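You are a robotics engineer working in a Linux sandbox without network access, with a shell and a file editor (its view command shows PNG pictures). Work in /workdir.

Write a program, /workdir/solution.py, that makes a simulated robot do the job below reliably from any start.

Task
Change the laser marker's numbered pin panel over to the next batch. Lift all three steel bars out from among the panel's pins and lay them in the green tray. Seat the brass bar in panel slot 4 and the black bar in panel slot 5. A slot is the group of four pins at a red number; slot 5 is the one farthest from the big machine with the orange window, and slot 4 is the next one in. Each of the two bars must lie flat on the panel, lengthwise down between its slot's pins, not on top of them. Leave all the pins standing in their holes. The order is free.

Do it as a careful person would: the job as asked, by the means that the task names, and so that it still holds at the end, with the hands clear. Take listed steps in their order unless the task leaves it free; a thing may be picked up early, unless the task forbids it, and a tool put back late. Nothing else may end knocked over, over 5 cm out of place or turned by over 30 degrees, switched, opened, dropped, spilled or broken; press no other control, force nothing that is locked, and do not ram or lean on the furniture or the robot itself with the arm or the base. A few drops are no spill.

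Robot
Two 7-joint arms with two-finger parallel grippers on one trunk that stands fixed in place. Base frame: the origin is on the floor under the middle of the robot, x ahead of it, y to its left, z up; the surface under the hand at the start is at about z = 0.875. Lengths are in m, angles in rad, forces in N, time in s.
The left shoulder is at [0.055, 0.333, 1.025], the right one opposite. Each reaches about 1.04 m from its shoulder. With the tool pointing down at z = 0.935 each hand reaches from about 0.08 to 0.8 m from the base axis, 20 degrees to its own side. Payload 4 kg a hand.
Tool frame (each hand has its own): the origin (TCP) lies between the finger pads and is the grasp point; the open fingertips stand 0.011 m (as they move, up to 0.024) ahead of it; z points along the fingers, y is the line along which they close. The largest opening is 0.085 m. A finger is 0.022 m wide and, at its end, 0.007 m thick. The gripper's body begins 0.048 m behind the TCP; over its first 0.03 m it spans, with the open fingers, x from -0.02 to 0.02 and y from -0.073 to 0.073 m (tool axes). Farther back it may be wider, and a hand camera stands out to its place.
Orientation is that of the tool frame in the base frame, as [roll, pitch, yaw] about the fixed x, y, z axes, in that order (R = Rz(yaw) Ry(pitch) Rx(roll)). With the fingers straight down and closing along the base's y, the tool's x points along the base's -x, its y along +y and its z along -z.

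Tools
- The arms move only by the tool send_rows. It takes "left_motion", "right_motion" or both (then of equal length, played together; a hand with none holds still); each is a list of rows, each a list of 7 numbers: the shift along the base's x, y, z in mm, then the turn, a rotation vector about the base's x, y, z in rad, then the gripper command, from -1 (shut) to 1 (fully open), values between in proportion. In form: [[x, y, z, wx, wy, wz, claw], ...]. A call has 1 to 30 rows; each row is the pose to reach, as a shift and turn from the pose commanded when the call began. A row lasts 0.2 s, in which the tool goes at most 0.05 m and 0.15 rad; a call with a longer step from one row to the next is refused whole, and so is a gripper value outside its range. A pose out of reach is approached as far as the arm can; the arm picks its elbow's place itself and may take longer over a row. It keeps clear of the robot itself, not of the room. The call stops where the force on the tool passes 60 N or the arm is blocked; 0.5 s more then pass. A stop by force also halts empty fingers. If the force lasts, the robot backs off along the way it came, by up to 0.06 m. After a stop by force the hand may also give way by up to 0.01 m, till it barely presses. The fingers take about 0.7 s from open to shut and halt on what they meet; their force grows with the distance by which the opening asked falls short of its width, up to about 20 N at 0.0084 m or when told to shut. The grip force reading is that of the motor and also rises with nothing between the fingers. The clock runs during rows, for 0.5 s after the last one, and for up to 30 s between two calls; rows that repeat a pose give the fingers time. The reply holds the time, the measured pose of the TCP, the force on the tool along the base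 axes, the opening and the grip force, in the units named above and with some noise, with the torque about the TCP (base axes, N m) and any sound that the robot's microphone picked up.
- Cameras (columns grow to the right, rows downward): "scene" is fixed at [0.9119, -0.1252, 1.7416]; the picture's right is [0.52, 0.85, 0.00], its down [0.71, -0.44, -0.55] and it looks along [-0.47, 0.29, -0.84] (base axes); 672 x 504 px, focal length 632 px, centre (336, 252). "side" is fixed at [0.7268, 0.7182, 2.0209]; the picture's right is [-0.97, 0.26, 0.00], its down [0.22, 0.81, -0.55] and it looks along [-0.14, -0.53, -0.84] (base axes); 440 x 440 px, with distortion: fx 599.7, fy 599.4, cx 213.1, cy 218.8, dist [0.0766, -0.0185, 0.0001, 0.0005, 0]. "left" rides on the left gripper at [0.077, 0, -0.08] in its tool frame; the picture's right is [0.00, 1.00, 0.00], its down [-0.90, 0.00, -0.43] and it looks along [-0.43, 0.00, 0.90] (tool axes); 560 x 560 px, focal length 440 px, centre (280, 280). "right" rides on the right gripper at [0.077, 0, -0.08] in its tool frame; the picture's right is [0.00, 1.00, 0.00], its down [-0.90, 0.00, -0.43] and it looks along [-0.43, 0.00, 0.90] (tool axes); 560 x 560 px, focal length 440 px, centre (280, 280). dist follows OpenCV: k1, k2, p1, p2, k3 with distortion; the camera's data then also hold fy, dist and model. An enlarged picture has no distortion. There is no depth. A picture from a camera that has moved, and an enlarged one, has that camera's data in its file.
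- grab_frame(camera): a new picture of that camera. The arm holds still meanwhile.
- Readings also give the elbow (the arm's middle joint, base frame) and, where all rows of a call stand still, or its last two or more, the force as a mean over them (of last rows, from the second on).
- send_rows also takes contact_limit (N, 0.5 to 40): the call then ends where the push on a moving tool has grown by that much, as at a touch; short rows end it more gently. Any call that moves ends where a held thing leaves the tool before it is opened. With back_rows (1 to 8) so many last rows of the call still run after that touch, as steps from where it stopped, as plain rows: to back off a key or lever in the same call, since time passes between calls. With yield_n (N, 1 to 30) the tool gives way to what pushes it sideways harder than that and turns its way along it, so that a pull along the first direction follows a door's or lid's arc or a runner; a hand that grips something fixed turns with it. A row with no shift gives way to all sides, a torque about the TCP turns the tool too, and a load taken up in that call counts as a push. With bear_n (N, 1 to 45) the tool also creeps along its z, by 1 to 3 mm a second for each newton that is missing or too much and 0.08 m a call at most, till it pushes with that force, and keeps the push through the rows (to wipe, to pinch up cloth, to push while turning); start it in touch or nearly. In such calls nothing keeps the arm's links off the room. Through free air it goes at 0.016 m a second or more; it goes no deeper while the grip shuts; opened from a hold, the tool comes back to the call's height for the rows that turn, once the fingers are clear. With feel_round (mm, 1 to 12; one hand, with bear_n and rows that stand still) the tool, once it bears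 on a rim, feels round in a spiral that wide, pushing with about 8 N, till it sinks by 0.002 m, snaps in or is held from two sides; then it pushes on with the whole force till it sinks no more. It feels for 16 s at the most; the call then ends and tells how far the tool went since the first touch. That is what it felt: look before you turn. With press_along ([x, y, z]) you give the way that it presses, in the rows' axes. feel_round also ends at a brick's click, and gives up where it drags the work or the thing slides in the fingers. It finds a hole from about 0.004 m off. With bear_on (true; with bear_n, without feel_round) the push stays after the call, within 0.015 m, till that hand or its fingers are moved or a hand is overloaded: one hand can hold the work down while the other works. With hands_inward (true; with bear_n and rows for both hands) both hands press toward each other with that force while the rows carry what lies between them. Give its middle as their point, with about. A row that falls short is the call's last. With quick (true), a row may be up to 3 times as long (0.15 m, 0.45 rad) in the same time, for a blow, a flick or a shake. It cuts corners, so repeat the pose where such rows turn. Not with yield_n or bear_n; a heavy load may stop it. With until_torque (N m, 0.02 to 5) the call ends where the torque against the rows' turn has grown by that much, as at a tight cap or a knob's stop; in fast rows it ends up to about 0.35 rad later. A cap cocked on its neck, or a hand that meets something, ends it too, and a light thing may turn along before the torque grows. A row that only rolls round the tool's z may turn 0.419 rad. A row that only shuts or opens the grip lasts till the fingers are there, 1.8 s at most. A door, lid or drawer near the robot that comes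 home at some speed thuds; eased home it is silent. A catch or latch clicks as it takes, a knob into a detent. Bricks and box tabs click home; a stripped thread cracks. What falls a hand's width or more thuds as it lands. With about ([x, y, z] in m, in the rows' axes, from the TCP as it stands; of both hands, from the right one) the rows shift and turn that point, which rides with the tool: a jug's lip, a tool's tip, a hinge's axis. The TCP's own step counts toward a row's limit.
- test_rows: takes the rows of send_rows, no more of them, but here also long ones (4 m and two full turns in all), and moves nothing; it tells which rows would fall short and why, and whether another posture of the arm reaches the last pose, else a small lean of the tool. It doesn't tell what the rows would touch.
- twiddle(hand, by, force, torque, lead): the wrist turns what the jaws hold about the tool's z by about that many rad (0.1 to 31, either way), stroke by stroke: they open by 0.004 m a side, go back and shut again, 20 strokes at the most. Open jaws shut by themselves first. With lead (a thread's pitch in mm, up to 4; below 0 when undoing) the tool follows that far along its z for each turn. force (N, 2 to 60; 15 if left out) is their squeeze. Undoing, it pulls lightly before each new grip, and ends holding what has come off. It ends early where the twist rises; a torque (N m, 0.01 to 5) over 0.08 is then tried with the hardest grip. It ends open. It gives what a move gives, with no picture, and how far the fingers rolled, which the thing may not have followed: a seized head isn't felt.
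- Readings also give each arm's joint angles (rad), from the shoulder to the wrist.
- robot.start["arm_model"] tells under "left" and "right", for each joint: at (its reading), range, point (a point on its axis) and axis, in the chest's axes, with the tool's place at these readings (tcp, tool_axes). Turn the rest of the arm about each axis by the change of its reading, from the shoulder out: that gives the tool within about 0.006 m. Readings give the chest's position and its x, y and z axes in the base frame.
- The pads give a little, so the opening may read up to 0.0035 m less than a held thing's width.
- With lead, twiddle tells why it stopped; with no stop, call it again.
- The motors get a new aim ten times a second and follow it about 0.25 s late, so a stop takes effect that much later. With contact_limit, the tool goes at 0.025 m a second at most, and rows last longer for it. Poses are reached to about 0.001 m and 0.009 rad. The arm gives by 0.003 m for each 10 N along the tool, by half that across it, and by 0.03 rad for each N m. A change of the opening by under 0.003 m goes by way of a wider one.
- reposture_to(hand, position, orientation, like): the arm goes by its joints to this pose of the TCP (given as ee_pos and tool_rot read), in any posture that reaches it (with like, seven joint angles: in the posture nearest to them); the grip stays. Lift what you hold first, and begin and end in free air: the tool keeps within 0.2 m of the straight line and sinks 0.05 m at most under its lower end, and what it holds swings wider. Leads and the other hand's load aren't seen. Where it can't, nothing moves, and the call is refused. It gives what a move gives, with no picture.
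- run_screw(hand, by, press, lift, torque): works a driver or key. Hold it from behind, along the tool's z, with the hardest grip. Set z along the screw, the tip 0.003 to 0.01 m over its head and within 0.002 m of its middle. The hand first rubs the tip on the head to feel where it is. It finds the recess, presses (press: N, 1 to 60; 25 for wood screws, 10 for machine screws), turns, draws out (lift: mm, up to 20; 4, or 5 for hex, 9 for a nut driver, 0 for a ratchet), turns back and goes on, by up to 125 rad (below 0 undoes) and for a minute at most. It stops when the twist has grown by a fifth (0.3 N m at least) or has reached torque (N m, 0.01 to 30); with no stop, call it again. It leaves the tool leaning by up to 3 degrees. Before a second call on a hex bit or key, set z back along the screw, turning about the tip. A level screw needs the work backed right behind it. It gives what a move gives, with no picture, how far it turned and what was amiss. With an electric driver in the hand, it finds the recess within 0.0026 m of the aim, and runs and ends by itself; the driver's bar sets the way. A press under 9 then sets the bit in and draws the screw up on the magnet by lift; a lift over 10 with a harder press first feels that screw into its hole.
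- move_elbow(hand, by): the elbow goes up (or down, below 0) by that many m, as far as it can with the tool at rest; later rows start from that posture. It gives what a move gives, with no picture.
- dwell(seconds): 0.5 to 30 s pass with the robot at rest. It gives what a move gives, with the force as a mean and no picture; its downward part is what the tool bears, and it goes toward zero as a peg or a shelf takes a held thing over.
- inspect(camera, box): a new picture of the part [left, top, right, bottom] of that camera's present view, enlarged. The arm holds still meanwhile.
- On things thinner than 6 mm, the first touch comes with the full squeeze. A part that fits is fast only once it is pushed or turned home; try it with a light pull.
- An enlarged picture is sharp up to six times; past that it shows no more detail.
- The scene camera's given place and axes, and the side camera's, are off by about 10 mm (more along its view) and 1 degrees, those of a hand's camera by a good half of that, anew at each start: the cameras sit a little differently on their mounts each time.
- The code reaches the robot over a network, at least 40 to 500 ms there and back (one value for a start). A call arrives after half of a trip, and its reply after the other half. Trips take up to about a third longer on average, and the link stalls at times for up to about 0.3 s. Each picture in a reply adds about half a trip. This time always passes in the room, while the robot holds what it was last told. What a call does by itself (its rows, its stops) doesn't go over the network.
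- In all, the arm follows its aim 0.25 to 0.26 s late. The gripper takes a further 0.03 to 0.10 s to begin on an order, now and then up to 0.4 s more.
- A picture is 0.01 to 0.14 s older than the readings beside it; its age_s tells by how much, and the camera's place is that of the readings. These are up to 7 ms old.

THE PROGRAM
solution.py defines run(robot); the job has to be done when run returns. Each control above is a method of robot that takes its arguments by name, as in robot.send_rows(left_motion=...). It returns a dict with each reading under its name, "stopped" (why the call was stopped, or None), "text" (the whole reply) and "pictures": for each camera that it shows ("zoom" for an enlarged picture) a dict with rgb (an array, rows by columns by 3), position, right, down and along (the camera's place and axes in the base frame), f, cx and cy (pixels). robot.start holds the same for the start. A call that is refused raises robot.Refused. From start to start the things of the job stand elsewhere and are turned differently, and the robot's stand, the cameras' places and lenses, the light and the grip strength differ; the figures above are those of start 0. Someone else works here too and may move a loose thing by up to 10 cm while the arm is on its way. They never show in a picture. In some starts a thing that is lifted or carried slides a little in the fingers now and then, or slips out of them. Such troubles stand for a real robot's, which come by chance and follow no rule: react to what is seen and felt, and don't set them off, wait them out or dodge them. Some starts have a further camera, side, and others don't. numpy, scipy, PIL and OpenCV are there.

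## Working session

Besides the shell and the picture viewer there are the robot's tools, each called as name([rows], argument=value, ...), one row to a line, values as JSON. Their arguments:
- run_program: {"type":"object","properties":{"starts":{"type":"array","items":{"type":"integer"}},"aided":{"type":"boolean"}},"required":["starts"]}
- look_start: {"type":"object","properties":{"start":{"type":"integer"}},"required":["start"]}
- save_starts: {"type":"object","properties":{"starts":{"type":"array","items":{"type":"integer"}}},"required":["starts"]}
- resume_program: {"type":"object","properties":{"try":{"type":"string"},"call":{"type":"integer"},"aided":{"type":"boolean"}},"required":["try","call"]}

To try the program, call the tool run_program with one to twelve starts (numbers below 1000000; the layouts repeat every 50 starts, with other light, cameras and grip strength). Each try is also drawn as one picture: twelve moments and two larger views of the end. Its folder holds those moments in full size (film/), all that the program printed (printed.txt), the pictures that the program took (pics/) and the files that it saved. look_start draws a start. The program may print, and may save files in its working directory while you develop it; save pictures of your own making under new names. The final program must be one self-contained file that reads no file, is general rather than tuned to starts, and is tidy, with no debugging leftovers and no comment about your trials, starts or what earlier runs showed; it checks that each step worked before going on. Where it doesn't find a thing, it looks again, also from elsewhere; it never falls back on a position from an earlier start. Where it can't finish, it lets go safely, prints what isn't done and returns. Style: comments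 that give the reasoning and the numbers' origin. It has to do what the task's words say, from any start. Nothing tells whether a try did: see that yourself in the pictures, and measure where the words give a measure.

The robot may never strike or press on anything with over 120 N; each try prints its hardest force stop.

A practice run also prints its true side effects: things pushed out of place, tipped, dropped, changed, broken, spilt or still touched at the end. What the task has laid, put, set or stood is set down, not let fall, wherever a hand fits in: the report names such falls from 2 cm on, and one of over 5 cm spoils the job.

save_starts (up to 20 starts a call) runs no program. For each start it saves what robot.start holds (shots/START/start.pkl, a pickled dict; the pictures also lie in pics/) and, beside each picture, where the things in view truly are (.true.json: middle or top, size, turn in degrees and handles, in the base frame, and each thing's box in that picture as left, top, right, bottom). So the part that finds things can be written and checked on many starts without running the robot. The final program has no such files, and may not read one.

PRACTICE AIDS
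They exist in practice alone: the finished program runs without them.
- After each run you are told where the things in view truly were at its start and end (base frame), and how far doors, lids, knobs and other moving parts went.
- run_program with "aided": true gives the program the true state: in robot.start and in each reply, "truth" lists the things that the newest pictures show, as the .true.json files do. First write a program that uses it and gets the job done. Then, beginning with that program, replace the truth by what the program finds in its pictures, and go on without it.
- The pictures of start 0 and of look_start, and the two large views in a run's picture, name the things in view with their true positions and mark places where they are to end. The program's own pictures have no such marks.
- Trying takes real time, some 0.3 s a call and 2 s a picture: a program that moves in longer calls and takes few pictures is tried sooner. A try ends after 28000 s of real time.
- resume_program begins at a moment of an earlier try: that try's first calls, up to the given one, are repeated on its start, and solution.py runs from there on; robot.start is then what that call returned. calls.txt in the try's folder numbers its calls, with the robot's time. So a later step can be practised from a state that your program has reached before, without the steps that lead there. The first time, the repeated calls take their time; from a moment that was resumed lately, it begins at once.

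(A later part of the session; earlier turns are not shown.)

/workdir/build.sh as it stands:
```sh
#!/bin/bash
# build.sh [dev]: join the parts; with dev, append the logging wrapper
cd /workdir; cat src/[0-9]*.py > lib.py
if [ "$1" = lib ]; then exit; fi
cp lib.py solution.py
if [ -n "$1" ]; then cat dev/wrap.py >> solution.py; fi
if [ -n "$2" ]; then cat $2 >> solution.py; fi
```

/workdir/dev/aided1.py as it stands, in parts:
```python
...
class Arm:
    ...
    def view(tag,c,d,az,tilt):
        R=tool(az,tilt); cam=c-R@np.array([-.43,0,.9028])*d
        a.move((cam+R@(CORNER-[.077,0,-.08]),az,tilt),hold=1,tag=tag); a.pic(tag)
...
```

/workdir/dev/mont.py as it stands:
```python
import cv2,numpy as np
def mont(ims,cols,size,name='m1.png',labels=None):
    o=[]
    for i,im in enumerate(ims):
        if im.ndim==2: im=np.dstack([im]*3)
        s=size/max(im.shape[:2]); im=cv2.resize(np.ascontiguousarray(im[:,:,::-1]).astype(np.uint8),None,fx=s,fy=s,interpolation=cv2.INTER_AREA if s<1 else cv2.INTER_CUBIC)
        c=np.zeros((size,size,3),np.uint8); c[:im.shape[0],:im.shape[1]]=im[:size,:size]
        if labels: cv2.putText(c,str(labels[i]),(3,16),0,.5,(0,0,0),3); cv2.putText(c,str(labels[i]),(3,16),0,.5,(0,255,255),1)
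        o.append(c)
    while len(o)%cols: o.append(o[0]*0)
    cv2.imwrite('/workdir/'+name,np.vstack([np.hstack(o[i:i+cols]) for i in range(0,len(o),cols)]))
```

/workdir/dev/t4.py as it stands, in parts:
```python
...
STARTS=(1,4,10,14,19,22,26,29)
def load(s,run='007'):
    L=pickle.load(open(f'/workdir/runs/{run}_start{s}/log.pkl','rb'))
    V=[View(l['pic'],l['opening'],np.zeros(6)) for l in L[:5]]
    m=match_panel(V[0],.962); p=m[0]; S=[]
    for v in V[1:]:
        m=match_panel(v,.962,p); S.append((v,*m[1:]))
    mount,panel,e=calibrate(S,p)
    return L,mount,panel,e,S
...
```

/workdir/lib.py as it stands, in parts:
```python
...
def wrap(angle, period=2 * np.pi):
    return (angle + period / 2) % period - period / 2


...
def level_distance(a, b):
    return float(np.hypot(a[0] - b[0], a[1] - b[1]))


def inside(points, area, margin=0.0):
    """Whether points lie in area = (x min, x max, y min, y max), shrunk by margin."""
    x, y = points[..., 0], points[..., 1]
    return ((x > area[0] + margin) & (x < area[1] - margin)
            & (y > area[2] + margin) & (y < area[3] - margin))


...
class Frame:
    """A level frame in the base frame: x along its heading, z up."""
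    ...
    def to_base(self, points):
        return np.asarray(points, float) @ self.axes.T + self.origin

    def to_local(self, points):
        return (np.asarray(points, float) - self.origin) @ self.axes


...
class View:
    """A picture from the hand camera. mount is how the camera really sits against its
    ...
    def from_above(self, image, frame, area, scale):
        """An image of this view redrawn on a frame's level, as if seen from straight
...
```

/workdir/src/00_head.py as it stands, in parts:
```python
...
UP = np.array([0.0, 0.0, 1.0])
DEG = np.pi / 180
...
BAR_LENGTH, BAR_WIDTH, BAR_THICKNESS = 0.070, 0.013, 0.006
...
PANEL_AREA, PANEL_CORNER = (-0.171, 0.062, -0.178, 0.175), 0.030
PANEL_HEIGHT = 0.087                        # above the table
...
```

View /workdir/m1.png

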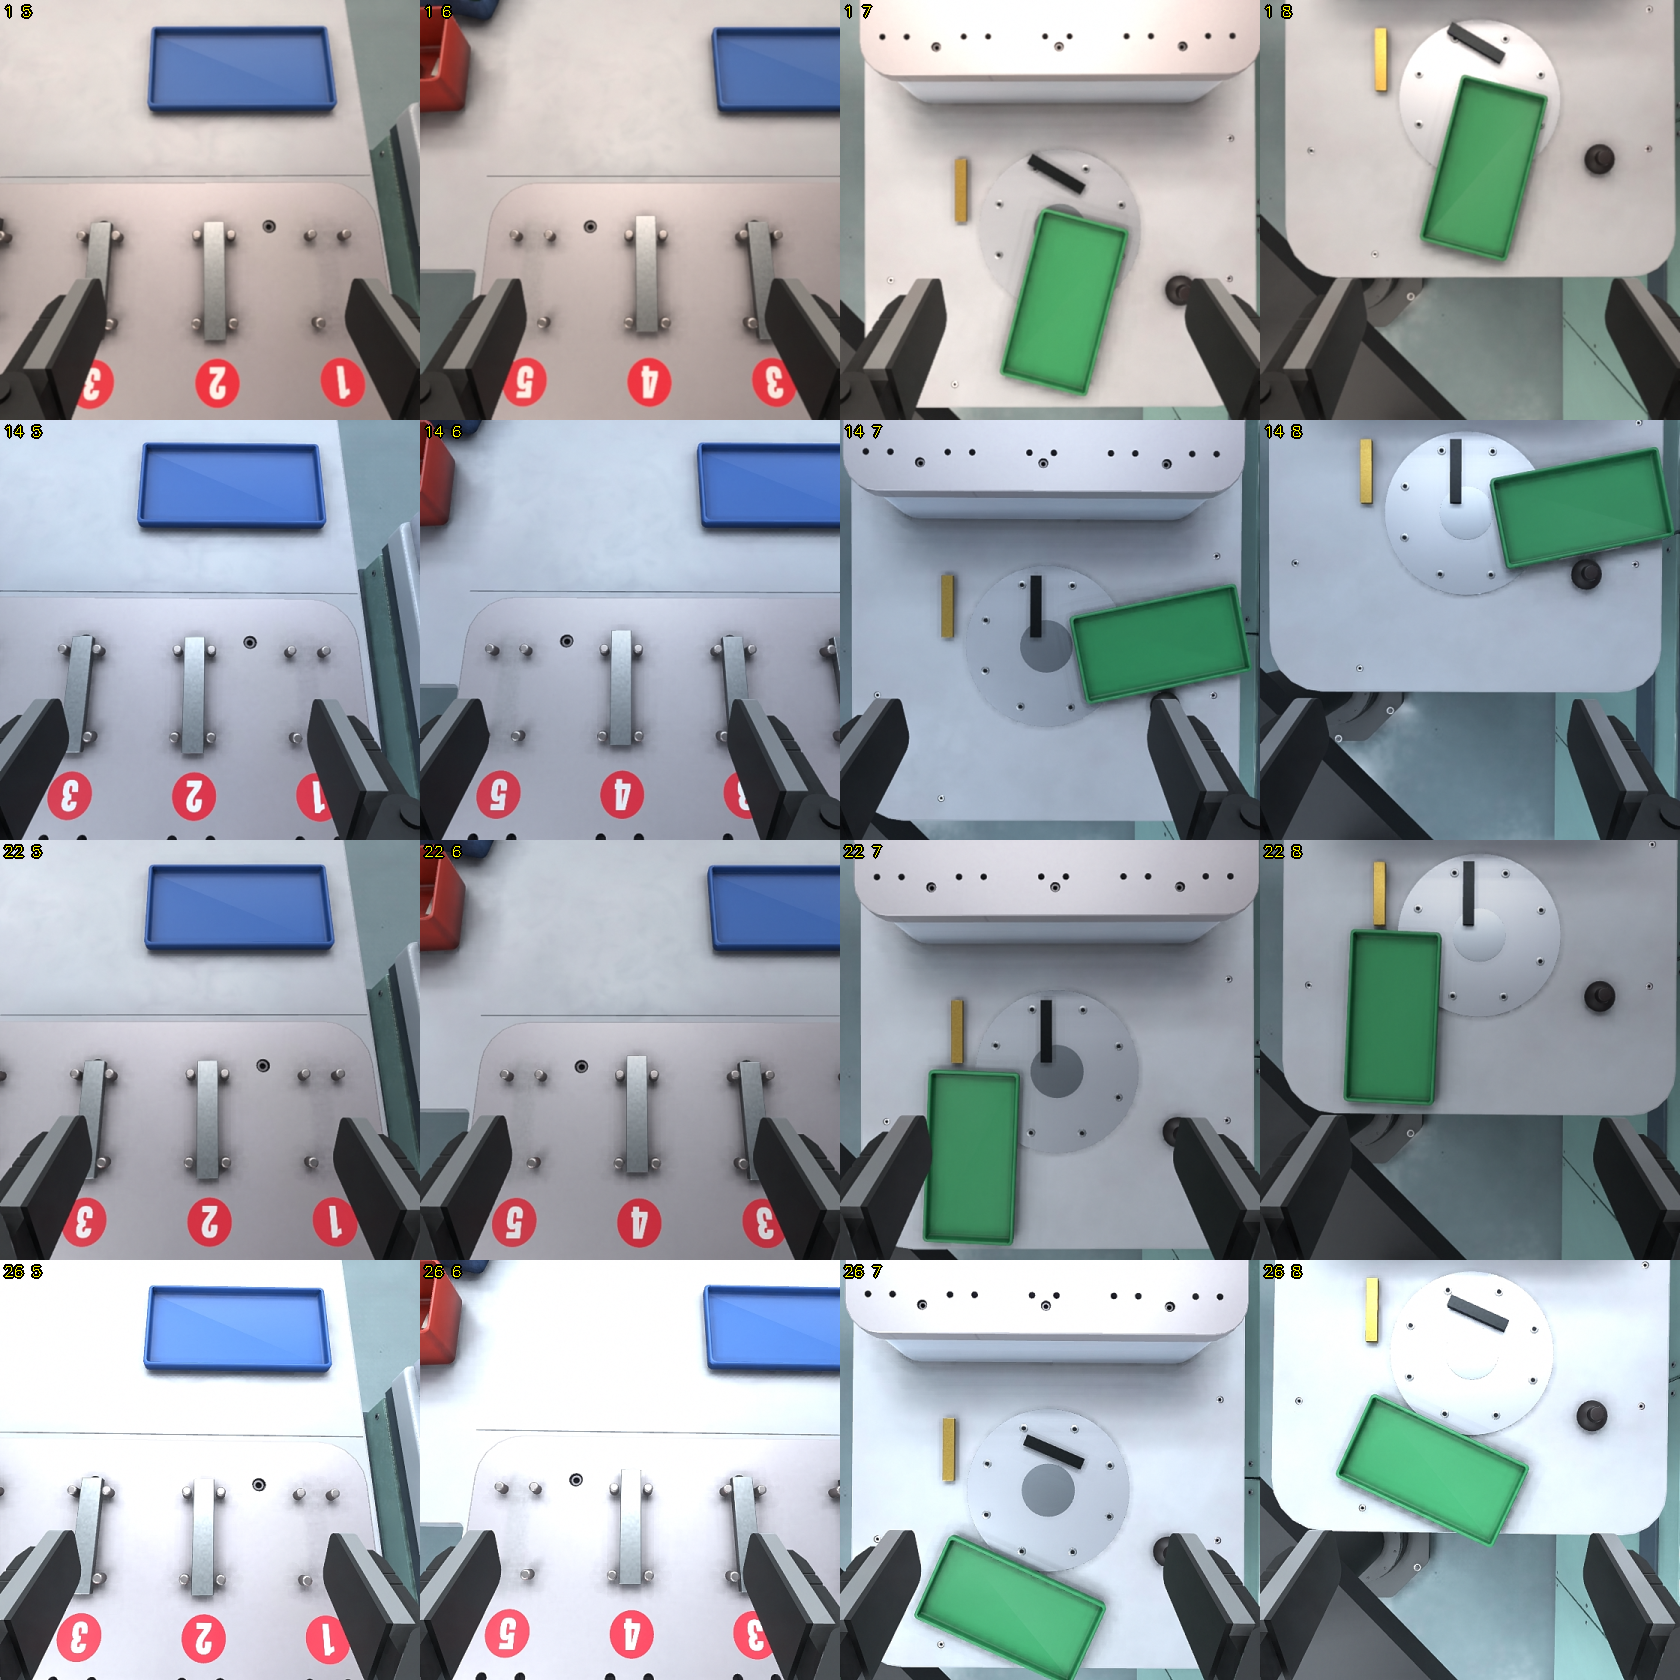

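```bash
cd /workdir && cat > src/40_things.py <<'E'


# ---------------------------------------------------------------- finding bars and tray

class Bar(NamedTuple):
    kind: str           # "steel", "brass" or "black"
    frame: Frame        # under its middle, on what it lies on; x runs along the bar
    rating: float       # how clearly it was seen, up to 1

    def is_at(self, frame, distance, turn):
        return (level_distance(self.frame.origin, frame.origin) < distance
                and abs(wrap(self.frame.heading - frame.heading, np.pi)) < turn)


def sweep(image, rate, turns):
    """rate(image, turn) rates each pixel as the middle of a thing that lies along the
    rows. Try it at all turns; returns each pixel's best rating and the turn for that."""
    size = np.array(image.shape[1::-1])
    side = int(np.hypot(*size)) + 1
    best, best_turn = np.full(size[::-1], -np.inf), np.zeros(size[::-1])
    for turn in turns:
        warp = cv2.getRotationMatrix2D(tuple(size / 2), turn / DEG, 1)
        warp[:, 2] += (side - size) // 2
        rating = rate(cv2.warpAffine(image, warp, (side, side)), turn)
        rating = cv2.warpAffine(rating, warp, tuple(size),
                                flags=cv2.INTER_LINEAR | cv2.WARP_INVERSE_MAP)
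        best_turn[rating > best] = turn
        best = np.maximum(best, rating)
    return best, best_turn


def peak(ratings, turns, level, area, scale):
    """The frame on the level that a sweep rated best, and its rating."""
    row, column = np.unravel_index(ratings.argmax(), ratings.shape)
    origin = level.to_base([area[0] + column * scale, area[2] + row * scale, 0])
    return Frame(origin, level.heading + turns[row, column]), float(ratings[row, column])


def edge_field(view, level, area, scale, masked):
    """The edges on a level, seen from above: for each pixel a vector as long as the edge
    is clear (0 to 1) that points along twice its normal's angle. Steel mirrors the room
    and may be darker or lighter than its ground, so only the size of a step counts."""
    logs = np.log(cv2.GaussianBlur(view.rgb, (0, 0), 0.6) + 12)
    top = view.from_above(logs, level, area, scale / 2)
    pixel = (view.place[2] - level.origin[2]) / view.focal
    dx, dy = (cv2.Sobel(top, -1, *order, scale=pixel / (4 * scale)) for order in ((1, 0), (0, 1)))
    field = np.dstack([(dx * dx - dy * dy).mean(axis=2), (2 * dx * dy).mean(axis=2)])
    # A change of 2 % from one camera pixel to the next counts half: grain stays below.
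    field /= np.linalg.norm(field, axis=2, keepdims=True) + 0.02 ** 2
    visible = view.free if masked else np.ones_like(view.free)
    known = cv2.erode(view.from_above(visible, level, area, scale / 2), np.ones((5, 5))) > 0.99
    return cv2.pyrDown(field * known[..., None])


def sweep_for_bars(view, level, area, scale, turns, masked=True):
    """Rate the places on a level as the middle of a bar's upper face: two long edges that
    end together, and an edge across at the ends. Seen aslant, or lying on its narrow
    side, a bar shows other widths than its own."""
    def pixels(length):
        return int(round(length / scale))

    def either_side(image, distance, axis):
        return [np.roll(image, sign * pixels(distance), axis) for sign in (1, -1)]

    def rate(field, turn):
        across = field[..., 0] * float(np.cos(2 * turn)) + field[..., 1] * float(np.sin(2 * turn))
        sides = cv2.GaussianBlur(np.maximum(-across, 0), (0, 0), 0.8)
        ends = cv2.GaussianBlur(np.maximum(across, 0), (0, 0), 0.001 / scale)
        ends = sum(either_side(ends, BAR_LENGTH / 2, 1)) / 2
        ratings = []
        for width in (BAR_THICKNESS, 0.010, BAR_WIDTH, 0.016):
            both = np.minimum(*either_side(sides, width / 2, 0))
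            within = cv2.blur(both, (pixels(0.068) | 1, 1))
            beyond = np.maximum(*either_side(cv2.blur(both, (pixels(0.012) | 1, 1)), 0.044, 1))
            ratings.append((within - beyond) * cv2.blur(ends, (1, pixels(width - 0.002) | 1)))
        return np.sqrt(np.maximum(np.max(ratings, axis=0), 0))

    return sweep(edge_field(view, level, area, scale, masked), rate, turns)


def raised(frame, height):
    return Frame(frame.origin + height * UP, frame.heading)


def measure_bar(view, expected, masked=True):
    """The frame of the bar within 8 mm and 8 degrees of an expected one, and its rating."""
    level, area, scale = raised(expected, BAR_THICKNESS), (-0.055, 0.055, -0.022, 0.022), 0.00025
    ratings, turns = sweep_for_bars(view, level, area, scale, np.arange(-8, 8.1, 0.5) * DEG, masked)
    rows, columns = np.indices(ratings.shape)
    ratings[np.hypot(area[0] + columns * scale, area[2] + rows * scale) > 0.008] = 0
    frame, rating = peak(ratings, turns, level, area, scale)
    return raised(frame, -BAR_THICKNESS), rating


def colour_of(view, frame):
    face = view.from_above(view.rgb, raised(frame, BAR_THICKNESS), (-0.03, 0.03, -0.002, 0.002),
                           0.001)
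    white = np.percentile(view.rgb.reshape(-1, 3)[::7], 80, axis=0)
    return np.median(face.reshape(-1, 3), axis=0) / white


def find_bars(view, floor, area, least=0.2):
    """The bars that lie in an area of a floor."""
    level, scale = raised(floor, BAR_THICKNESS), 0.001
    area = np.add(area, [-0.045, 0.045, -0.045, 0.045])
    ratings, turns = sweep_for_bars(view, level, area, scale, np.arange(0, 180, 3) * DEG)
    rows, columns = np.indices(ratings.shape)
    places = np.dstack([area[0] + columns * scale, area[2] + rows * scale, 0 * rows])
    ratings[~inside(places, area, 0.045)] = 0
    bars = []
    while ratings.max() > least:
        frame, rating = peak(ratings, turns, level, area, scale)
        ratings[inside(frame.to_local(level.to_base(places)), (-0.04, 0.04, -0.009, 0.009))] = 0
        frame = raised(frame, -BAR_THICKNESS)
        bars.append(Bar(colour_of(view, frame), frame, rating))
    return bars
E
./build.sh lib; cat > dev/t7.py <<'E'
from t4 import *
import multiprocessing as mp
cv2.setNumThreads(1)
def truth_bars(l):
    return [(t['name'][:5],np.array(t['centre']),(t['yaw']+90)*DEG,t['tilt']) for t in l['truth'] if t['name'].endswith(' bar')]
def job(s):
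    L,mount,panel,e,S=load(s); out=[]
    T={}
    for l in L:
        for b in truth_bars(l): T[tuple(b[1])]=b
    table=Frame(panel.origin-UP*(PANEL_HEIGHT-.002),panel.heading)
    for i,fl,area in ((4,panel,PANEL_AREA),(5,panel,PANEL_AREA),(6,panel,PANEL_AREA),(7,table,(-.515,-.165,-.228,.22)),(8,table,(-.515,-.165,-.228,.22))):
        v=View(L[i]['pic'],L[i]['opening'],mount); t=time.time(); o=[]
        for b in find_bars(v,fl,area):
            m=min(T.values(),key=lambda t:level_distance(t[1],b.frame.origin)); d=level_distance(m[1],b.frame.origin)
            o.append(f"{m[0]} r{b.rating:.2f} d{d*1000:.1f} a{wrap(b.frame.heading-m[2],np.pi)/DEG:.0f} c{np.round(b.kind*100).astype(int).tolist()}" if d<.006 else f"FALSE r{b.rating:.2f} {np.round(panel.to_local(b.frame.origin)[:2],2)}")
        out.append(f"{s} {i} {time.time()-t:.1f}s "+' | '.join(o))
    return '\n'.join(out)
if __name__=='__main__':
    with mp.Pool(2) as p: print('\n'.join(p.map(job,STARTS)))
E
cd dev; python3 t7.py
```

```text
1 4 4.2s steel r0.62 d1.2 a-0 c[108, 117, 120] | steel r0.55 d0.7 a-0 c[108, 117, 120] | steel r0.51 d1.5 a-0 c[108, 117, 120] | FALSE r0.36 [-0.    0.06] | FALSE r0.33 [-0.   -0.01] | FALSE r0.29 [-0.01 -0.06] | FALSE r0.29 [-0.03  0.05] | FALSE r0.29 [-0.   -0.08] | FALSE r0.28 [-0.03  0.09] | FALSE r0.26 [-0.04  0.14] | FALSE r0.25 [-0.04 -0.14] | FALSE r0.25 [-0.    0.01] | FALSE r0.24 [-0.09  0.14] | FALSE r0.23 [-0.    0.08] | FALSE r0.23 [-0.08 -0.14] | FALSE r0.23 [-0.04 -0.03] | FALSE r0.22 [-0.07  0.08] | FALSE r0.22 [-0.08 -0.15] | FALSE r0.22 [ 0.05 -0.07] | FALSE r0.22 [-0.07  0.07] | FALSE r0.22 [ 0.05 -0.09] | FALSE r0.21 [ 0.05 -0.13] | FALSE r0.21 [ 0.05 -0.06]
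1 5 4.2s steel r0.54 d1.3 a-0 c[75, 78, 76] | FALSE r0.28 [ 0.   -0.08] | FALSE r0.24 [0.03 0.  ] | FALSE r0.22 [ 0.03 -0.01] | FALSE r0.20 [ 0.03 -0.06]
1 6 2.8s steel r0.52 d1.5 a-0 c[78, 80, 79] | FALSE r0.29 [0.   0.01] | FALSE r0.28 [-0.    0.06] | FALSE r0.24 [0.   0.08]
1 7 8.7s brass r0.79 d0.5 a-0 c[81, 65, 31] | black r0.77 d0.7 a-0 c[15, 16, 16] | FALSE r0.45 [-0.3  -0.02] | FALSE r0.44 [-0.32  0.02] | FALSE r0.42 [-0.35 -0.07] | FALSE r0.42 [-0.27  0.1 ] | FALSE r0.42 [-0.49  0.  ] | FALSE r0.41 [-0.44  0.05] | FALSE r0.38 [-0.48  0.03] | FALSE r0.38 [-0.31 -0.05] | FALSE r0.38 [-0.26  0.  ] | FALSE r0.35 [-0.46 -0.04] | FALSE r0.33 [-0.48 -0.  ] | FALSE r0.31 [-0.44  0.05] | FALSE r0.28 [-0.29  0.01] | FALSE r0.28 [-0.3  -0.06] | FALSE r0.26 [-0.24 -0.01] | FALSE r0.25 [-0.34 -0.08] | FALSE r0.24 [-0.28  0.  ] | FALSE r0.23 [-0.44  0.06] | FALSE r0.23 [-0.38 -0.1 ] | FALSE r0.23 [-0.47 -0.05] | FALSE r0.22 [-0.36 -0.11] | FALSE r0.21 [-0.27  0.12] | FALSE r0.21 [-0.33  0.01] | FALSE r0.21 [-0.46 -0.03] | FALSE r0.20 [-0.37 -0.16]
1 8 6.0s brass r0.81 d0.7 a-0 c[121, 114, 57] | black r0.75 d1.2 a-0 c[39, 40, 40] | FALSE r0.54 [-0.3  -0.05] | FALSE r0.51 [-0.26  0.  ] | FALSE r0.45 [-0.32  0.02] | FALSE r0.43 [-0.43  0.05] | FALSE r0.41 [-0.27  0.1 ] | FALSE r0.40 [-0.3  -0.02] | FALSE r0.39 [-0.49  0.  ] | FALSE r0.38 [-0.46 -0.04] | FALSE r0.37 [-0.34 -0.07] | FALSE r0.34 [-0.48  0.03] | FALSE r0.31 [-0.48 -0.  ] | FALSE r0.30 [-0.44  0.04] | FALSE r0.30 [-0.48 -0.04] | FALSE r0.25 [-0.23 -0.01] | FALSE r0.24 [-0.48  0.06] | FALSE r0.24 [-0.33  0.02] | FALSE r0.23 [-0.24 -0.01] | FALSE r0.23 [-0.3  -0.05] | FALSE r0.23 [-0.23  0.06] | FALSE r0.23 [-0.43  0.06] | FALSE r0.23 [-0.51  0.08] | FALSE r0.23 [-0.28  0.09] | FALSE r0.22 [-0.27  0.12] | FALSE r0.21 [-0.34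 -0.08] | FALSE r0.21 [-0.38 -0.12] | FALSE r0.20 [-0.34 -0.06] | FALSE r0.20 [-0.42  0.04] | FALSE r0.20 [-0.38 -0.11] | FALSE r0.20 [-0.46 -0.05]
4 4 3.9s steel r0.62 d1.2 a0 c[114, 117, 113] | steel r0.56 d0.8 a0 c[114, 117, 113] | steel r0.53 d1.3 a0 c[114, 117, 113] | FALSE r0.37 [-0.01 -0.06] | FALSE r0.35 [-0.    0.06] | FALSE r0.31 [-0.01 -0.01] | FALSE r0.29 [-0.03  0.09] | FALSE r0.28 [-0.03  0.05] | FALSE r0.27 [-0.04  0.14] | FALSE r0.27 [-0.04 -0.14] | FALSE r0.25 [-0.01  0.01] | FALSE r0.25 [-0.    0.08] | FALSE r0.24 [-0.08  0.14] | FALSE r0.24 [-0.08 -0.14] | FALSE r0.23 [-0.01 -0.08] | FALSE r0.23 [ 0.05 -0.08] | FALSE r0.23 [-0.07  0.07] | FALSE r0.23 [-0.04 -0.03] | FALSE r0.22 [ 0.05 -0.14] | FALSE r0.21 [-0.07  0.08] | FALSE r0.21 [-0.04  0.15] | FALSE r0.21 [-0.04 -0.15] | FALSE r0.20 [-0.08 -0.13] | FALSE r0.20 [-0.08  0.01] | FALSE r0.20 [-0.04 -0.13]
4 5 4.3s steel r0.49 d1.2 a0 c[78, 80, 79] | FALSE r0.27 [ 0.   -0.08] | FALSE r0.24 [ 0.03 -0.18] | FALSE r0.23 [ 0.   -0.06] | FALSE r0.22 [0.03 0.  ] | FALSE r0.21 [ 0.03 -0.01]
4 6 2.9s steel r0.54 d1.1 a0 c[82, 84, 83] | FALSE r0.28 [0.   0.06] | FALSE r0.27 [0.   0.08] | FALSE r0.25 [0.03 0.  ] | FALSE r0.21 [0.03 0.01]
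4 7 7.8s brass r0.81 d1.4 a0 c[80, 65, 30] | black r0.76 d0.5 a1 c[14, 16, 16] | FALSE r0.46 [-0.36 -0.09] | FALSE r0.46 [-0.28 -0.06] | FALSE r0.44 [-0.25 -0.1 ] | FALSE r0.40 [-0.27 -0.19] | FALSE r0.39 [-0.37 -0.2 ] | FALSE r0.38 [-0.32 -0.05] | FALSE r0.37 [-0.27  0.1 ] | FALSE r0.35 [-0.35 -0.23] | FALSE r0.32 [-0.35 -0.1 ] | FALSE r0.31 [-0.38 -0.21] | FALSE r0.30 [-0.25  0.  ] | FALSE r0.29 [-0.28 -0.21] | FALSE r0.29 [-0.37 -0.09] | FALSE r0.28 [-0.23 -0.02] | FALSE r0.27 [-0.39 -0.12] | FALSE r0.27 [-0.27 -0.05] | FALSE r0.26 [-0.26 -0.1 ] | FALSE r0.26 [-0.2   0.02] | FALSE r0.26 [-0.26  0.02] | FALSE r0.25 [-0.25 -0.1 ] | FALSE r0.25 [-0.29 -0.02] | FALSE r0.25 [-0.17 -0.13] | FALSE r0.24 [-0.28 -0.19] | FALSE r0.24 [-0.24 -0.23] | FALSE r0.21 [-0.31 -0.06] | FALSE r0.20 [-0.27  0.12]
4 8 5.7s brass r0.80 d0.8 a0 c[124, 107, 57] | black r0.67 d1.1 a1 c[38, 39, 40] | FALSE r0.61 [-0.38 -0.19] | FALSE r0.49 [-0.31 -0.05] | FALSE r0.47 [-0.37 -0.19] | FALSE r0.46 [-0.36 -0.09] | FALSE r0.45 [-0.25 -0.1 ] | FALSE r0.40 [-0.27  0.1 ] | FALSE r0.37 [-0.27 -0.19] | FALSE r0.36 [-0.35 -0.23] | FALSE r0.36 [-0.35 -0.1 ] | FALSE r0.35 [-0.26 -0.1 ] | FALSE r0.34 [-0.28 -0.06] | FALSE r0.30 [-0.28 -0.21] | FALSE r0.29 [-0.36 -0.07] | FALSE r0.29 [-0.24 -0.23] | FALSE r0.29 [-0.39 -0.12] | FALSE r0.28 [-0.35 -0.13] | FALSE r0.28 [-0.36 -0.16] | FALSE r0.27 [-0.23 -0.02] | FALSE r0.26 [-0.4  -0.15] | FALSE r0.25 [-0.31 -0.06] | FALSE r0.25 [-0.36 -0.16] | FALSE r0.24 [-0.25 -0.09] | FALSE r0.23 [-0.23  0.06] | FALSE r0.23 [-0.26  0.  ] | FALSE r0.22 [-0.29 -0.02] | FALSE r0.22 [-0.28  0.09] | FALSE r0.21 [-0.29  0.03] | FALSE r0.20 [-0.31 -0.23] | FALSE r0.20 [-0.51  0.02]
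10 4 3.3s steel r0.43 d1.0 a0 c[100, 100, 100] | FALSE r0.34 [-0.    0.06] | steel r0.33 d1.0 a0 c[100, 100, 100] | FALSE r0.31 [-0.    0.07] | FALSE r0.30 [-0.01 -0.06] | FALSE r0.30 [-0.03  0.09] | FALSE r0.27 [-0.03  0.05] | FALSE r0.26 [-0.04  0.14] | FALSE r0.25 [-0.04 -0.14] | FALSE r0.24 [-0.08 -0.14] | FALSE r0.23 [-0.04 -0.03] | FALSE r0.23 [-0.08  0.14] | FALSE r0.23 [-0.07  0.08] | FALSE r0.22 [ 0.05 -0.06] | FALSE r0.21 [-0.01  0.01] | FALSE r0.21 [-0.07  0.07] | FALSE r0.21 [-0.   -0.01] | FALSE r0.21 [-0.01 -0.08] | FALSE r0.21 [ 0.05 -0.13] | FALSE r0.21 [ 0.05 -0.09] | FALSE r0.20 [-0.03 -0.16]
10 5 2.7s steel r0.47 d1.8 a0 c[75, 77, 77] | FALSE r0.28 [-0.   -0.01] | FALSE r0.28 [-0.   -0.08] | FALSE r0.22 [-0.   -0.06] | FALSE r0.20 [ 0.03 -0.18]
10 6 3.0s steel r0.50 d1.4 a0 c[74, 76, 76] | FALSE r0.29 [0.   0.06] | FALSE r0.28 [0.   0.01] | FALSE r0.22 [0.   0.08]
10 7 6.4s black r0.83 d1.4 a0 c[13, 14, 15] | brass r0.80 d0.9 a0 c[80, 65, 31] | FALSE r0.60 [-0.26 -0.22] | FALSE r0.50 [-0.23 -0.18] | FALSE r0.48 [-0.27 -0.03] | FALSE r0.45 [-0.24 -0.06] | FALSE r0.42 [-0.33 -0.19] | FALSE r0.39 [-0.27  0.1 ] | FALSE r0.38 [-0.33 -0.06] | FALSE r0.37 [-0.34 -0.19] | FALSE r0.37 [-0.29 -0.21] | FALSE r0.34 [-0.3  -0.04] | FALSE r0.34 [-0.26 -0.21] | FALSE r0.31 [-0.37 -0.12] | FALSE r0.28 [-0.22 -0.18] | FALSE r0.28 [-0.36 -0.13] | FALSE r0.27 [-0.34 -0.07] | FALSE r0.27 [-0.27 -0.  ] | FALSE r0.27 [-0.33 -0.1 ] | FALSE r0.24 [-0.31  0.01] | FALSE r0.24 [-0.24 -0.18] | FALSE r0.24 [-0.25 -0.02] | FALSE r0.23 [-0.34 -0.05] | FALSE r0.22 [-0.26  0.02] | FALSE r0.22 [-0.19 -0.17] | FALSE r0.21 [-0.24 -0.07] | FALSE r0.21 [-0.27  0.12] | FALSE r0.21 [-0.26 -0.04] | FALSE r0.20 [-0.37 -0.11] | FALSE r0.20 [-0.31 -0.03]
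10 8 4.8s brass r0.77 d1.4 a0 c[130, 109, 56] | black r0.76 d0.2 a0 c[38, 39, 40] | FALSE r0.51 [-0.26 -0.21] | FALSE r0.49 [-0.23 -0.18] | FALSE r0.46 [-0.24 -0.06] | FALSE r0.46 [-0.3  -0.03] | FALSE r0.44 [-0.33 -0.06] | FALSE r0.42 [-0.34 -0.19] | FALSE r0.40 [-0.27  0.1 ] | FALSE r0.38 [-0.33 -0.18] | FALSE r0.34 [-0.27 -0.03] | FALSE r0.34 [-0.34 -0.06] | FALSE r0.33 [-0.3  -0.21] | FALSE r0.32 [-0.24 -0.06] | FALSE r0.30 [-0.24 -0.18] | FALSE r0.29 [-0.38 -0.12] | FALSE r0.28 [-0.33 -0.12] | FALSE r0.27 [-0.22 -0.18] | FALSE r0.25 [-0.26 -0.21] | FALSE r0.25 [-0.37 -0.11] | FALSE r0.25 [-0.26  0.02] | FALSE r0.25 [-0.36 -0.13] | FALSE r0.25 [-0.37 -0.15] | FALSE r0.24 [-0.32 -0.06] | FALSE r0.24 [-0.26 -0.03] | FALSE r0.24 [-0.31  0.01] | FALSE r0.24 [-0.37 -0.16] | FALSE r0.22 [-0.28  0.09] | FALSE r0.22 [-0.26 -0.22] | FALSE r0.22 [-0.23 -0.06] | FALSE r0.22 [-0.29 -0.21] | FALSE r0.22 [-0.3  -0.04] | FALSE r0.21 [-0.23  0.07] | FALSE r0.21 [-0.36 -0.14] | FALSE r0.21 [-0.32 -0.18] | FALSE r0.20 [-0.38 -0.11]
14 4 3.5s steel r0.62 d1.7 a0 c[123, 121, 112] | steel r0.60 d2.4 a0 c[122, 121, 112] | steel r0.59 d2.0 a0 c[121, 121, 112] | FALSE r0.38 [-0.    0.06] | FALSE r0.32 [-0.   -0.01] | FALSE r0.30 [-0.01 -0.06] | FALSE r0.29 [-0.03  0.05] | FALSE r0.27 [-0.04  0.09] | FALSE r0.25 [-0.   -0.08] | FALSE r0.24 [-0.    0.08] | FALSE r0.24 [-0.01  0.01] | FALSE r0.24 [-0.04  0.14] | FALSE r0.24 [-0.04 -0.03] | FALSE r0.23 [-0.04 -0.14] | FALSE r0.22 [-0.07  0.07] | FALSE r0.22 [ 0.05 -0.08] | FALSE r0.21 [-0.04 -0.1 ] | FALSE r0.20 [-0.09 -0.14] | FALSE r0.20 [ 0.05 -0.06] | FALSE r0.20 [-0.07  0.08]
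14 5 3.3s steel r0.48 d1.8 a0 c[78, 80, 79] | FALSE r0.33 [ 0.   -0.01] | FALSE r0.28 [ 0.03 -0.18] | FALSE r0.26 [ 0.   -0.08] | steel r0.22 d2.4 a0 c[65, 68, 67]
14 6 3.2s steel r0.52 d2.0 a0 c[79, 81, 80] | FALSE r0.27 [0.   0.06] | FALSE r0.27 [0.03 0.  ] | FALSE r0.23 [0.   0.08] | FALSE r0.22 [0.03 0.01] | FALSE r0.20 [ 0.03 -0.06]
14 7 5.1s brass r0.79 d2.4 a0 c[79, 64, 30] | black r0.77 d1.6 a0 c[13, 14, 15] | FALSE r0.54 [-0.36 -0.08] | FALSE r0.46 [-0.31 -0.04] | FALSE r0.45 [-0.35 -0.19] | FALSE r0.44 [-0.27  0.1 ] | FALSE r0.42 [-0.25 -0.18] | FALSE r0.40 [-0.3  -0.23] | FALSE r0.37 [-0.34 -0.21] | FALSE r0.37 [-0.27 -0.07] | FALSE r0.37 [-0.28 -0.22] | FALSE r0.36 [-0.37 -0.08] | FALSE r0.36 [-0.35 -0.05] | FALSE r0.32 [-0.34 -0.05] | FALSE r0.28 [-0.36 -0.08] | FALSE r0.28 [-0.26 -0.18] | FALSE r0.27 [-0.28 -0.07] | FALSE r0.26 [-0.27 -0.04] | FALSE r0.25 [-0.23 -0.19] | FALSE r0.25 [-0.26 -0.12] | FALSE r0.25 [-0.3  -0.01] | FALSE r0.24 [-0.17 -0.14] | FALSE r0.22 [-0.17  0.12] | FALSE r0.22 [-0.37 -0.23] | FALSE r0.21 [-0.27  0.02] | FALSE r0.21 [-0.36 -0.19] | FALSE r0.20 [-0.26 -0.  ] | FALSE r0.20 [-0.32 -0.05]
14 8 5.5s brass r0.81 d2.7 a0 c[129, 106, 53] | black r0.77 d1.6 a0 c[36, 38, 39] | FALSE r0.52 [-0.37 -0.09] | FALSE r0.45 [-0.3  -0.23] | FALSE r0.45 [-0.31 -0.04] | FALSE r0.44 [-0.25 -0.18] | FALSE r0.41 [-0.27 -0.07] | FALSE r0.41 [-0.35 -0.18] | FALSE r0.39 [-0.38 -0.09] | FALSE r0.37 [-0.34 -0.05] | FALSE r0.36 [-0.36 -0.09] | FALSE r0.35 [-0.36 -0.05] | FALSE r0.33 [-0.27  0.1 ] | FALSE r0.33 [-0.28 -0.07] | FALSE r0.30 [-0.27 -0.21] | FALSE r0.29 [-0.36 -0.19] | FALSE r0.29 [-0.24 -0.19] | FALSE r0.28 [-0.39 -0.13] | FALSE r0.28 [-0.26 -0.18] | FALSE r0.27 [-0.37 -0.23] | FALSE r0.27 [-0.36 -0.15] | FALSE r0.24 [-0.39 -0.15] | FALSE r0.23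 [-0.31 -0.05] | FALSE r0.22 [-0.3 -0. ] | FALSE r0.22 [-0.26 -0.11] | FALSE r0.22 [-0.23 -0.03] | FALSE r0.21 [-0.26 -0.04] | FALSE r0.20 [-0.39 -0.14] | FALSE r0.20 [-0.32 -0.22]
19 4 2.9s steel r0.64 d2.2 a0 c[114, 116, 111] | steel r0.59 d1.5 a0 c[116, 117, 113] | steel r0.56 d2.6 a0 c[116, 119, 114] | FALSE r0.37 [-0.    0.06] | FALSE r0.32 [-0.   -0.01] | FALSE r0.29 [-0.03  0.09] | FALSE r0.28 [-0.03  0.05] | FALSE r0.28 [-0.   -0.06] | FALSE r0.26 [-0.04  0.14] | FALSE r0.25 [ 0.04 -0.07] | FALSE r0.24 [-0.04 -0.14] | FALSE r0.24 [-0.   -0.08] | FALSE r0.23 [-0.08  0.14] | FALSE r0.23 [ 0.04 -0.09] | FALSE r0.23 [-0.07  0.08] | FALSE r0.23 [-0.04 -0.04] | FALSE r0.23 [-0.01  0.01] | FALSE r0.23 [-0.    0.08] | FALSE r0.22 [-0.07  0.06] | FALSE r0.22 [-0.08 -0.14] | FALSE r0.21 [-0.04 -0.1 ] | FALSE r0.21 [-0.17 -0.09] | FALSE r0.21 [ 0.04 -0.01] | FALSE r0.21 [ 0.05 -0.06] | FALSE r0.20 [ 0.05 -0.13]
19 5 2.8s steel r0.50 d2.2 a0 c[77, 80, 80] | FALSE r0.32 [ 0.   -0.01] | FALSE r0.26 [ 0.   -0.08]
19 6 3.0s steel r0.51 d1.6 a0 c[81, 83, 83] | FALSE r0.29 [-0.01  0.01] | FALSE r0.28 [0.   0.06] | FALSE r0.24 [0.03 0.  ] | FALSE r0.23 [0.   0.08]
19 7 5.6s brass r0.80 d1.5 a0 c[80, 65, 30] | black r0.78 d1.7 a1 c[12, 13, 13] | FALSE r0.57 [-0.36 -0.1 ] | FALSE r0.45 [-0.2  -0.07] | FALSE r0.44 [-0.32 -0.07] | FALSE r0.40 [-0.37 -0.09] | FALSE r0.40 [-0.21 -0.17] | FALSE r0.39 [-0.17 -0.14] | FALSE r0.37 [-0.27  0.1 ] | FALSE r0.34 [-0.17 -0.04] | FALSE r0.34 [-0.17 -0.11] | FALSE r0.33 [-0.17 -0.13] | FALSE r0.30 [-0.19 -0.18] | FALSE r0.29 [-0.35 -0.1 ] | FALSE r0.29 [-0.31  0.01] | FALSE r0.28 [-0.2  -0.06] | FALSE r0.28 [-0.22 -0.13] | FALSE r0.27 [-0.39 -0.12] | FALSE r0.26 [-0.2  -0.08] | FALSE r0.26 [-0.36 -0.15] | FALSE r0.25 [-0.33 -0.16] | FALSE r0.24 [-0.29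  0.01] | FALSE r0.24 [-0.18 -0.03] | FALSE r0.23 [-0.33 -0.08] | FALSE r0.23 [-0.23 -0.04] | FALSE r0.23 [-0.27 -0.07] | FALSE r0.23 [-0.32 -0.06] | FALSE r0.21 [-0.21 -0.16] | FALSE r0.21 [-0.3  -0.03] | FALSE r0.20 [-0.16  0.12] | FALSE r0.20 [-0.18 -0.14] | FALSE r0.20 [-0.18 -0.18] | FALSE r0.20 [-0.17 -0.19]
19 8 4.4s brass r0.79 d3.5 a0 c[122, 109, 58] | black r0.76 d2.5 a1 c[33, 34, 35] | FALSE r0.56 [-0.36 -0.09] | FALSE r0.44 [-0.32 -0.07] | FALSE r0.41 [-0.35 -0.09] | FALSE r0.38 [-0.33 -0.16] | FALSE r0.38 [-0.27  0.1 ] | FALSE r0.37 [-0.37 -0.09] | FALSE r0.35 [-0.36 -0.13] | FALSE r0.32 [-0.23 -0.03] | FALSE r0.31 [-0.22 -0.13] | FALSE r0.30 [-0.3   0.02] | FALSE r0.29 [-0.39 -0.12] | FALSE r0.27 [-0.37 -0.15] | FALSE r0.24 [-0.32 -0.08] | FALSE r0.22 [-0.22 -0.1 ] | FALSE r0.21 [-0.28  0.09] | FALSE r0.20 [-0.39 -0.15]
22 4 3.7s steel r0.63 d0.6 a-0 c[119, 120, 116] | steel r0.62 d0.9 a-0 c[124, 122, 117] | steel r0.62 d0.7 a-0 c[125, 125, 119] | FALSE r0.38 [-0.    0.06] | FALSE r0.36 [-0.01 -0.06] | FALSE r0.32 [-0.   -0.01] | FALSE r0.27 [-0.04  0.05] | FALSE r0.26 [-0.03  0.09] | FALSE r0.26 [-0.    0.08] | FALSE r0.24 [-0.    0.01] | FALSE r0.24 [-0.   -0.08] | FALSE r0.24 [-0.04 -0.14] | FALSE r0.23 [-0.04 -0.03] | FALSE r0.23 [-0.04  0.14] | FALSE r0.22 [-0.07  0.07] | FALSE r0.21 [-0.08 -0.14] | FALSE r0.21 [ 0.05 -0.07] | FALSE r0.21 [-0.07  0.08] | FALSE r0.20 [-0.09  0.14]
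22 5 3.0s steel r0.49 d0.5 a-0 c[73, 76, 74] | FALSE r0.33 [ 0.   -0.01] | FALSE r0.28 [ 0.03 -0.18] | FALSE r0.27 [-0.   -0.08] | steel r0.20 d2.2 a-0 c[68, 71, 70]
22 6 3.1s steel r0.49 d0.9 a-0 c[75, 77, 76] | FALSE r0.27 [-0.    0.06] | FALSE r0.26 [0.   0.01] | FALSE r0.22 [-0.    0.08]
22 7 5.4s brass r0.75 d1.7 a-0 c[80, 65, 31] | black r0.75 d1.3 a-0 c[12, 14, 14] | FALSE r0.49 [-0.31  0.07] | FALSE r0.49 [-0.47  0.14] | FALSE r0.48 [-0.28  0.1 ] | FALSE r0.45 [-0.35  0.04] | FALSE r0.44 [-0.34  0.13] | FALSE r0.43 [-0.5   0.08] | FALSE r0.42 [-0.5   0.11] | FALSE r0.41 [-0.32  0.07] | FALSE r0.40 [-0.47  0.04] | FALSE r0.34 [-0.49  0.08] | FALSE r0.33 [-0.35  0.14] | FALSE r0.31 [-0.27  0.12] | FALSE r0.30 [-0.3   0.06] | FALSE r0.29 [-0.26 -0.  ] | FALSE r0.28 [-0.43  0.04] | FALSE r0.28 [-0.34  0.03] | FALSE r0.27 [-0.47  0.13] | FALSE r0.25 [-0.46  0.15] | FALSE r0.25 [-0.47  0.03] | FALSE r0.22 [-0.28  0.09] | FALSE r0.21 [-0.31  0.11] | FALSE r0.21 [-0.27  0.02] | FALSE r0.20 [-0.36  0.05]
22 8 4.4s brass r0.80 d0.7 a-0 c[139, 115, 57] | black r0.75 d0.4 a-0 c[36, 38, 39] | FALSE r0.47 [-0.28  0.1 ] | FALSE r0.47 [-0.32  0.07] | FALSE r0.45 [-0.34  0.14] | FALSE r0.44 [-0.46  0.14] | FALSE r0.44 [-0.5   0.11] | FALSE r0.42 [-0.35  0.04] | FALSE r0.37 [-0.28  0.09] | FALSE r0.37 [-0.47  0.04] | FALSE r0.35 [-0.5   0.08] | FALSE r0.34 [-0.31  0.07] | FALSE r0.32 [-0.32  0.1 ] | FALSE r0.32 [-0.43  0.04] | FALSE r0.32 [-0.4  0. ] | FALSE r0.30 [-0.48  0.03] | FALSE r0.27 [-0.5   0.08] | FALSE r0.27 [-0.35  0.13] | FALSE r0.27 [-0.46  0.13] | FALSE r0.26 [-0.51  0.12] | FALSE r0.26 [-0.26 -0.  ] | FALSE r0.25 [-0.27  0.11] | FALSE r0.24 [-0.36  0.05] | FALSE r0.23 [-0.43  0.05] | FALSE r0.22 [-0.38 -0.12] | FALSE r0.22 [-0.23  0.06] | FALSE r0.22 [-0.24 -0.04]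 | FALSE r0.21 [-0.34  0.03] | FALSE r0.21 [-0.31  0.  ] | FALSE r0.21 [-0.38 -0.11] | FALSE r0.21 [-0.46  0.15] | FALSE r0.20 [-0.34  0.14]
26 4 3.3s steel r0.53 d0.1 a-0 c[110, 107, 102] | FALSE r0.43 [-0.01  0.  ] | steel r0.43 d1.1 a-0 c[110, 107, 102] | FALSE r0.39 [-0.    0.06] | FALSE r0.34 [-0.   -0.01] | FALSE r0.33 [-0.01 -0.06] | FALSE r0.29 [-0.03  0.05] | FALSE r0.27 [-0.    0.08] | FALSE r0.26 [-0.03  0.09] | FALSE r0.26 [-0.    0.01] | FALSE r0.24 [-0.01 -0.08] | FALSE r0.23 [-0.04 -0.03] | FALSE r0.22 [-0.04 -0.14] | FALSE r0.21 [-0.04  0.14] | FALSE r0.21 [ 0.05 -0.07] | FALSE r0.21 [-0.07  0.06] | FALSE r0.21 [-0.05 -0.07]
26 5 2.7s steel r0.42 d3.1 a-0 c[84, 90, 94] | FALSE r0.31 [-0.01 -0.01] | FALSE r0.30 [ 0.03 -0.18] | FALSE r0.27 [ 0.   -0.08] | FALSE r0.25 [0.03 0.  ] | FALSE r0.20 [ 0.03 -0.01]
26 6 2.9s steel r0.45 d2.4 a-0 c[89, 94, 98] | FALSE r0.24 [0.03 0.  ] | FALSE r0.24 [0.   0.06] | FALSE r0.24 [-0.    0.01] | FALSE r0.22 [0.   0.08] | FALSE r0.21 [0.03 0.01]
26 7 4.4s brass r0.77 d0.7 a-0 c[81, 67, 33] | black r0.72 d0.6 a-1 c[14, 16, 16] | FALSE r0.49 [-0.39  0.11] | FALSE r0.47 [-0.47 -0.06] | FALSE r0.43 [-0.47  0.11] | FALSE r0.41 [-0.27  0.1 ] | FALSE r0.40 [-0.43 -0.04] | FALSE r0.38 [-0.38  0.07] | FALSE r0.37 [-0.28 -0.01] | FALSE r0.33 [-0.47 -0.05] | FALSE r0.30 [-0.47 -0.07] | FALSE r0.30 [-0.51  0.  ] | FALSE r0.29 [-0.4   0.02] | FALSE r0.28 [-0.46  0.11] | FALSE r0.26 [-0.42  0.12] | FALSE r0.24 [-0.5 -0. ] | FALSE r0.23 [-0.42 -0.05] | FALSE r0.23 [-0.26 -0.01] | FALSE r0.22 [-0.33 -0.23] | FALSE r0.22 [-0.39  0.12] | FALSE r0.22 [-0.37  0.07] | FALSE r0.22 [-0.26 -0.23] | FALSE r0.21 [-0.43 -0.03] | FALSE r0.21 [-0.47  0.11] | FALSE r0.21 [-0.27  0.12] | FALSE r0.20 [-0.38  0.1 ]
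26 8 4.7s brass r0.77 d1.7 a-0 c[105, 100, 64] | black r0.66 d2.0 a-1 c[38, 41, 44] | FALSE r0.47 [-0.47 -0.05] | FALSE r0.45 [-0.39  0.12] | FALSE r0.41 [-0.43 -0.04] | FALSE r0.40 [-0.46  0.11] | FALSE r0.38 [-0.38  0.07] | FALSE r0.38 [-0.42  0.12] | FALSE r0.35 [-0.27  0.1 ] | FALSE r0.31 [-0.48 -0.06] | FALSE r0.31 [-0.51  0.  ] | FALSE r0.31 [-0.51  0.07] | FALSE r0.31 [-0.47 -0.04] | FALSE r0.29 [-0.51  0.06] | FALSE r0.28 [-0.51  0.08] | FALSE r0.27 [-0.28 -0.01] | FALSE r0.27 [-0.5  0. ] | FALSE r0.26 [-0.4   0.11] | FALSE r0.26 [-0.46  0.11] | FALSE r0.25 [-0.43 -0.03] | FALSE r0.24 [-0.47  0.12] | FALSE r0.24 [-0.43 -0.06] | FALSE r0.22 [-0.39 -0.05] | FALSE r0.22 [-0.38 -0.11] | FALSE r0.21 [-0.37  0.07] | FALSE r0.21 [-0.4  0. ] | FALSE r0.21 [-0.39  0.07]
29 4 3.1s steel r0.66 d2.4 a-0 c[123, 125, 121] | steel r0.65 d1.9 a-0 c[123, 125, 121] | steel r0.63 d2.2 a-0 c[123, 125, 121] | FALSE r0.41 [-0.    0.06] | FALSE r0.29 [-0.   -0.08] | FALSE r0.28 [-0.03  0.09] | FALSE r0.28 [-0.01 -0.06] | FALSE r0.27 [-0.04  0.05] | FALSE r0.27 [-0.    0.01] | FALSE r0.27 [-0.   -0.01] | FALSE r0.25 [-0.04 -0.14] | FALSE r0.25 [-0.04  0.14] | FALSE r0.24 [-0.03 -0.04] | FALSE r0.23 [-0.07  0.07] | FALSE r0.23 [-0.09  0.14] | FALSE r0.22 [-0.07  0.08] | FALSE r0.22 [ 0.05 -0.07] | FALSE r0.22 [-0.08 -0.14] | FALSE r0.21 [-0.    0.08] | FALSE r0.20 [ 0.05 -0.14] | FALSE r0.20 [ 0.05 -0.09]
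29 5 2.5s steel r0.51 d2.4 a-0 c[76, 79, 78] | FALSE r0.32 [ 0.   -0.01] | FALSE r0.30 [ 0.03 -0.18] | FALSE r0.29 [ 0.   -0.08]
29 6 2.4s steel r0.54 d2.2 a-0 c[80, 82, 81] | FALSE r0.28 [0.   0.06] | FALSE r0.26 [0.   0.01] | FALSE r0.22 [0.   0.08]
29 7 5.0s black r0.76 d1.2 a-0 c[12, 13, 13] | brass r0.75 d2.3 a2 c[80, 65, 30] | FALSE r0.49 [-0.28  0.21] | FALSE r0.43 [-0.25  0.15] | FALSE r0.39 [-0.33  0.12] | FALSE r0.38 [-0.26  0.1 ] | FALSE r0.36 [-0.25  0.18] | FALSE r0.34 [-0.27  0.12] | FALSE r0.32 [-0.28  0.21] | FALSE r0.29 [-0.3  0. ] | FALSE r0.25 [-0.34  0.11] | FALSE r0.25 [-0.28  0.12] | FALSE r0.23 [-0.3   0.08] | FALSE r0.23 [-0.26  0.15] | FALSE r0.22 [-0.17 -0.14] | FALSE r0.22 [-0.29  0.02]
29 8 4.8s brass r0.77 d3.0 a2 c[124, 109, 60] | black r0.71 d2.1 a-0 c[32, 35, 36] | FALSE r0.52 [-0.27  0.21] | FALSE r0.47 [-0.43  0.17] | FALSE r0.44 [-0.25  0.15] | FALSE r0.39 [-0.26  0.15] | FALSE r0.38 [-0.44  0.18] | FALSE r0.36 [-0.27  0.1 ] | FALSE r0.35 [-0.39  0.22] | FALSE r0.34 [-0.34  0.12] | FALSE r0.33 [-0.28  0.12] | FALSE r0.30 [-0.41  0.13] | FALSE r0.27 [-0.27  0.2 ] | FALSE r0.27 [-0.42  0.13] | FALSE r0.26 [-0.34  0.11] | FALSE r0.25 [-0.31  0.08] | FALSE r0.24 [-0.4   0.14] | FALSE r0.24 [-0.38 -0.12] | FALSE r0.23 [-0.38 -0.11] | FALSE r0.22 [-0.24  0.15] | FALSE r0.22 [-0.23  0.06] | FALSE r0.21 [-0.36 -0.12]
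```

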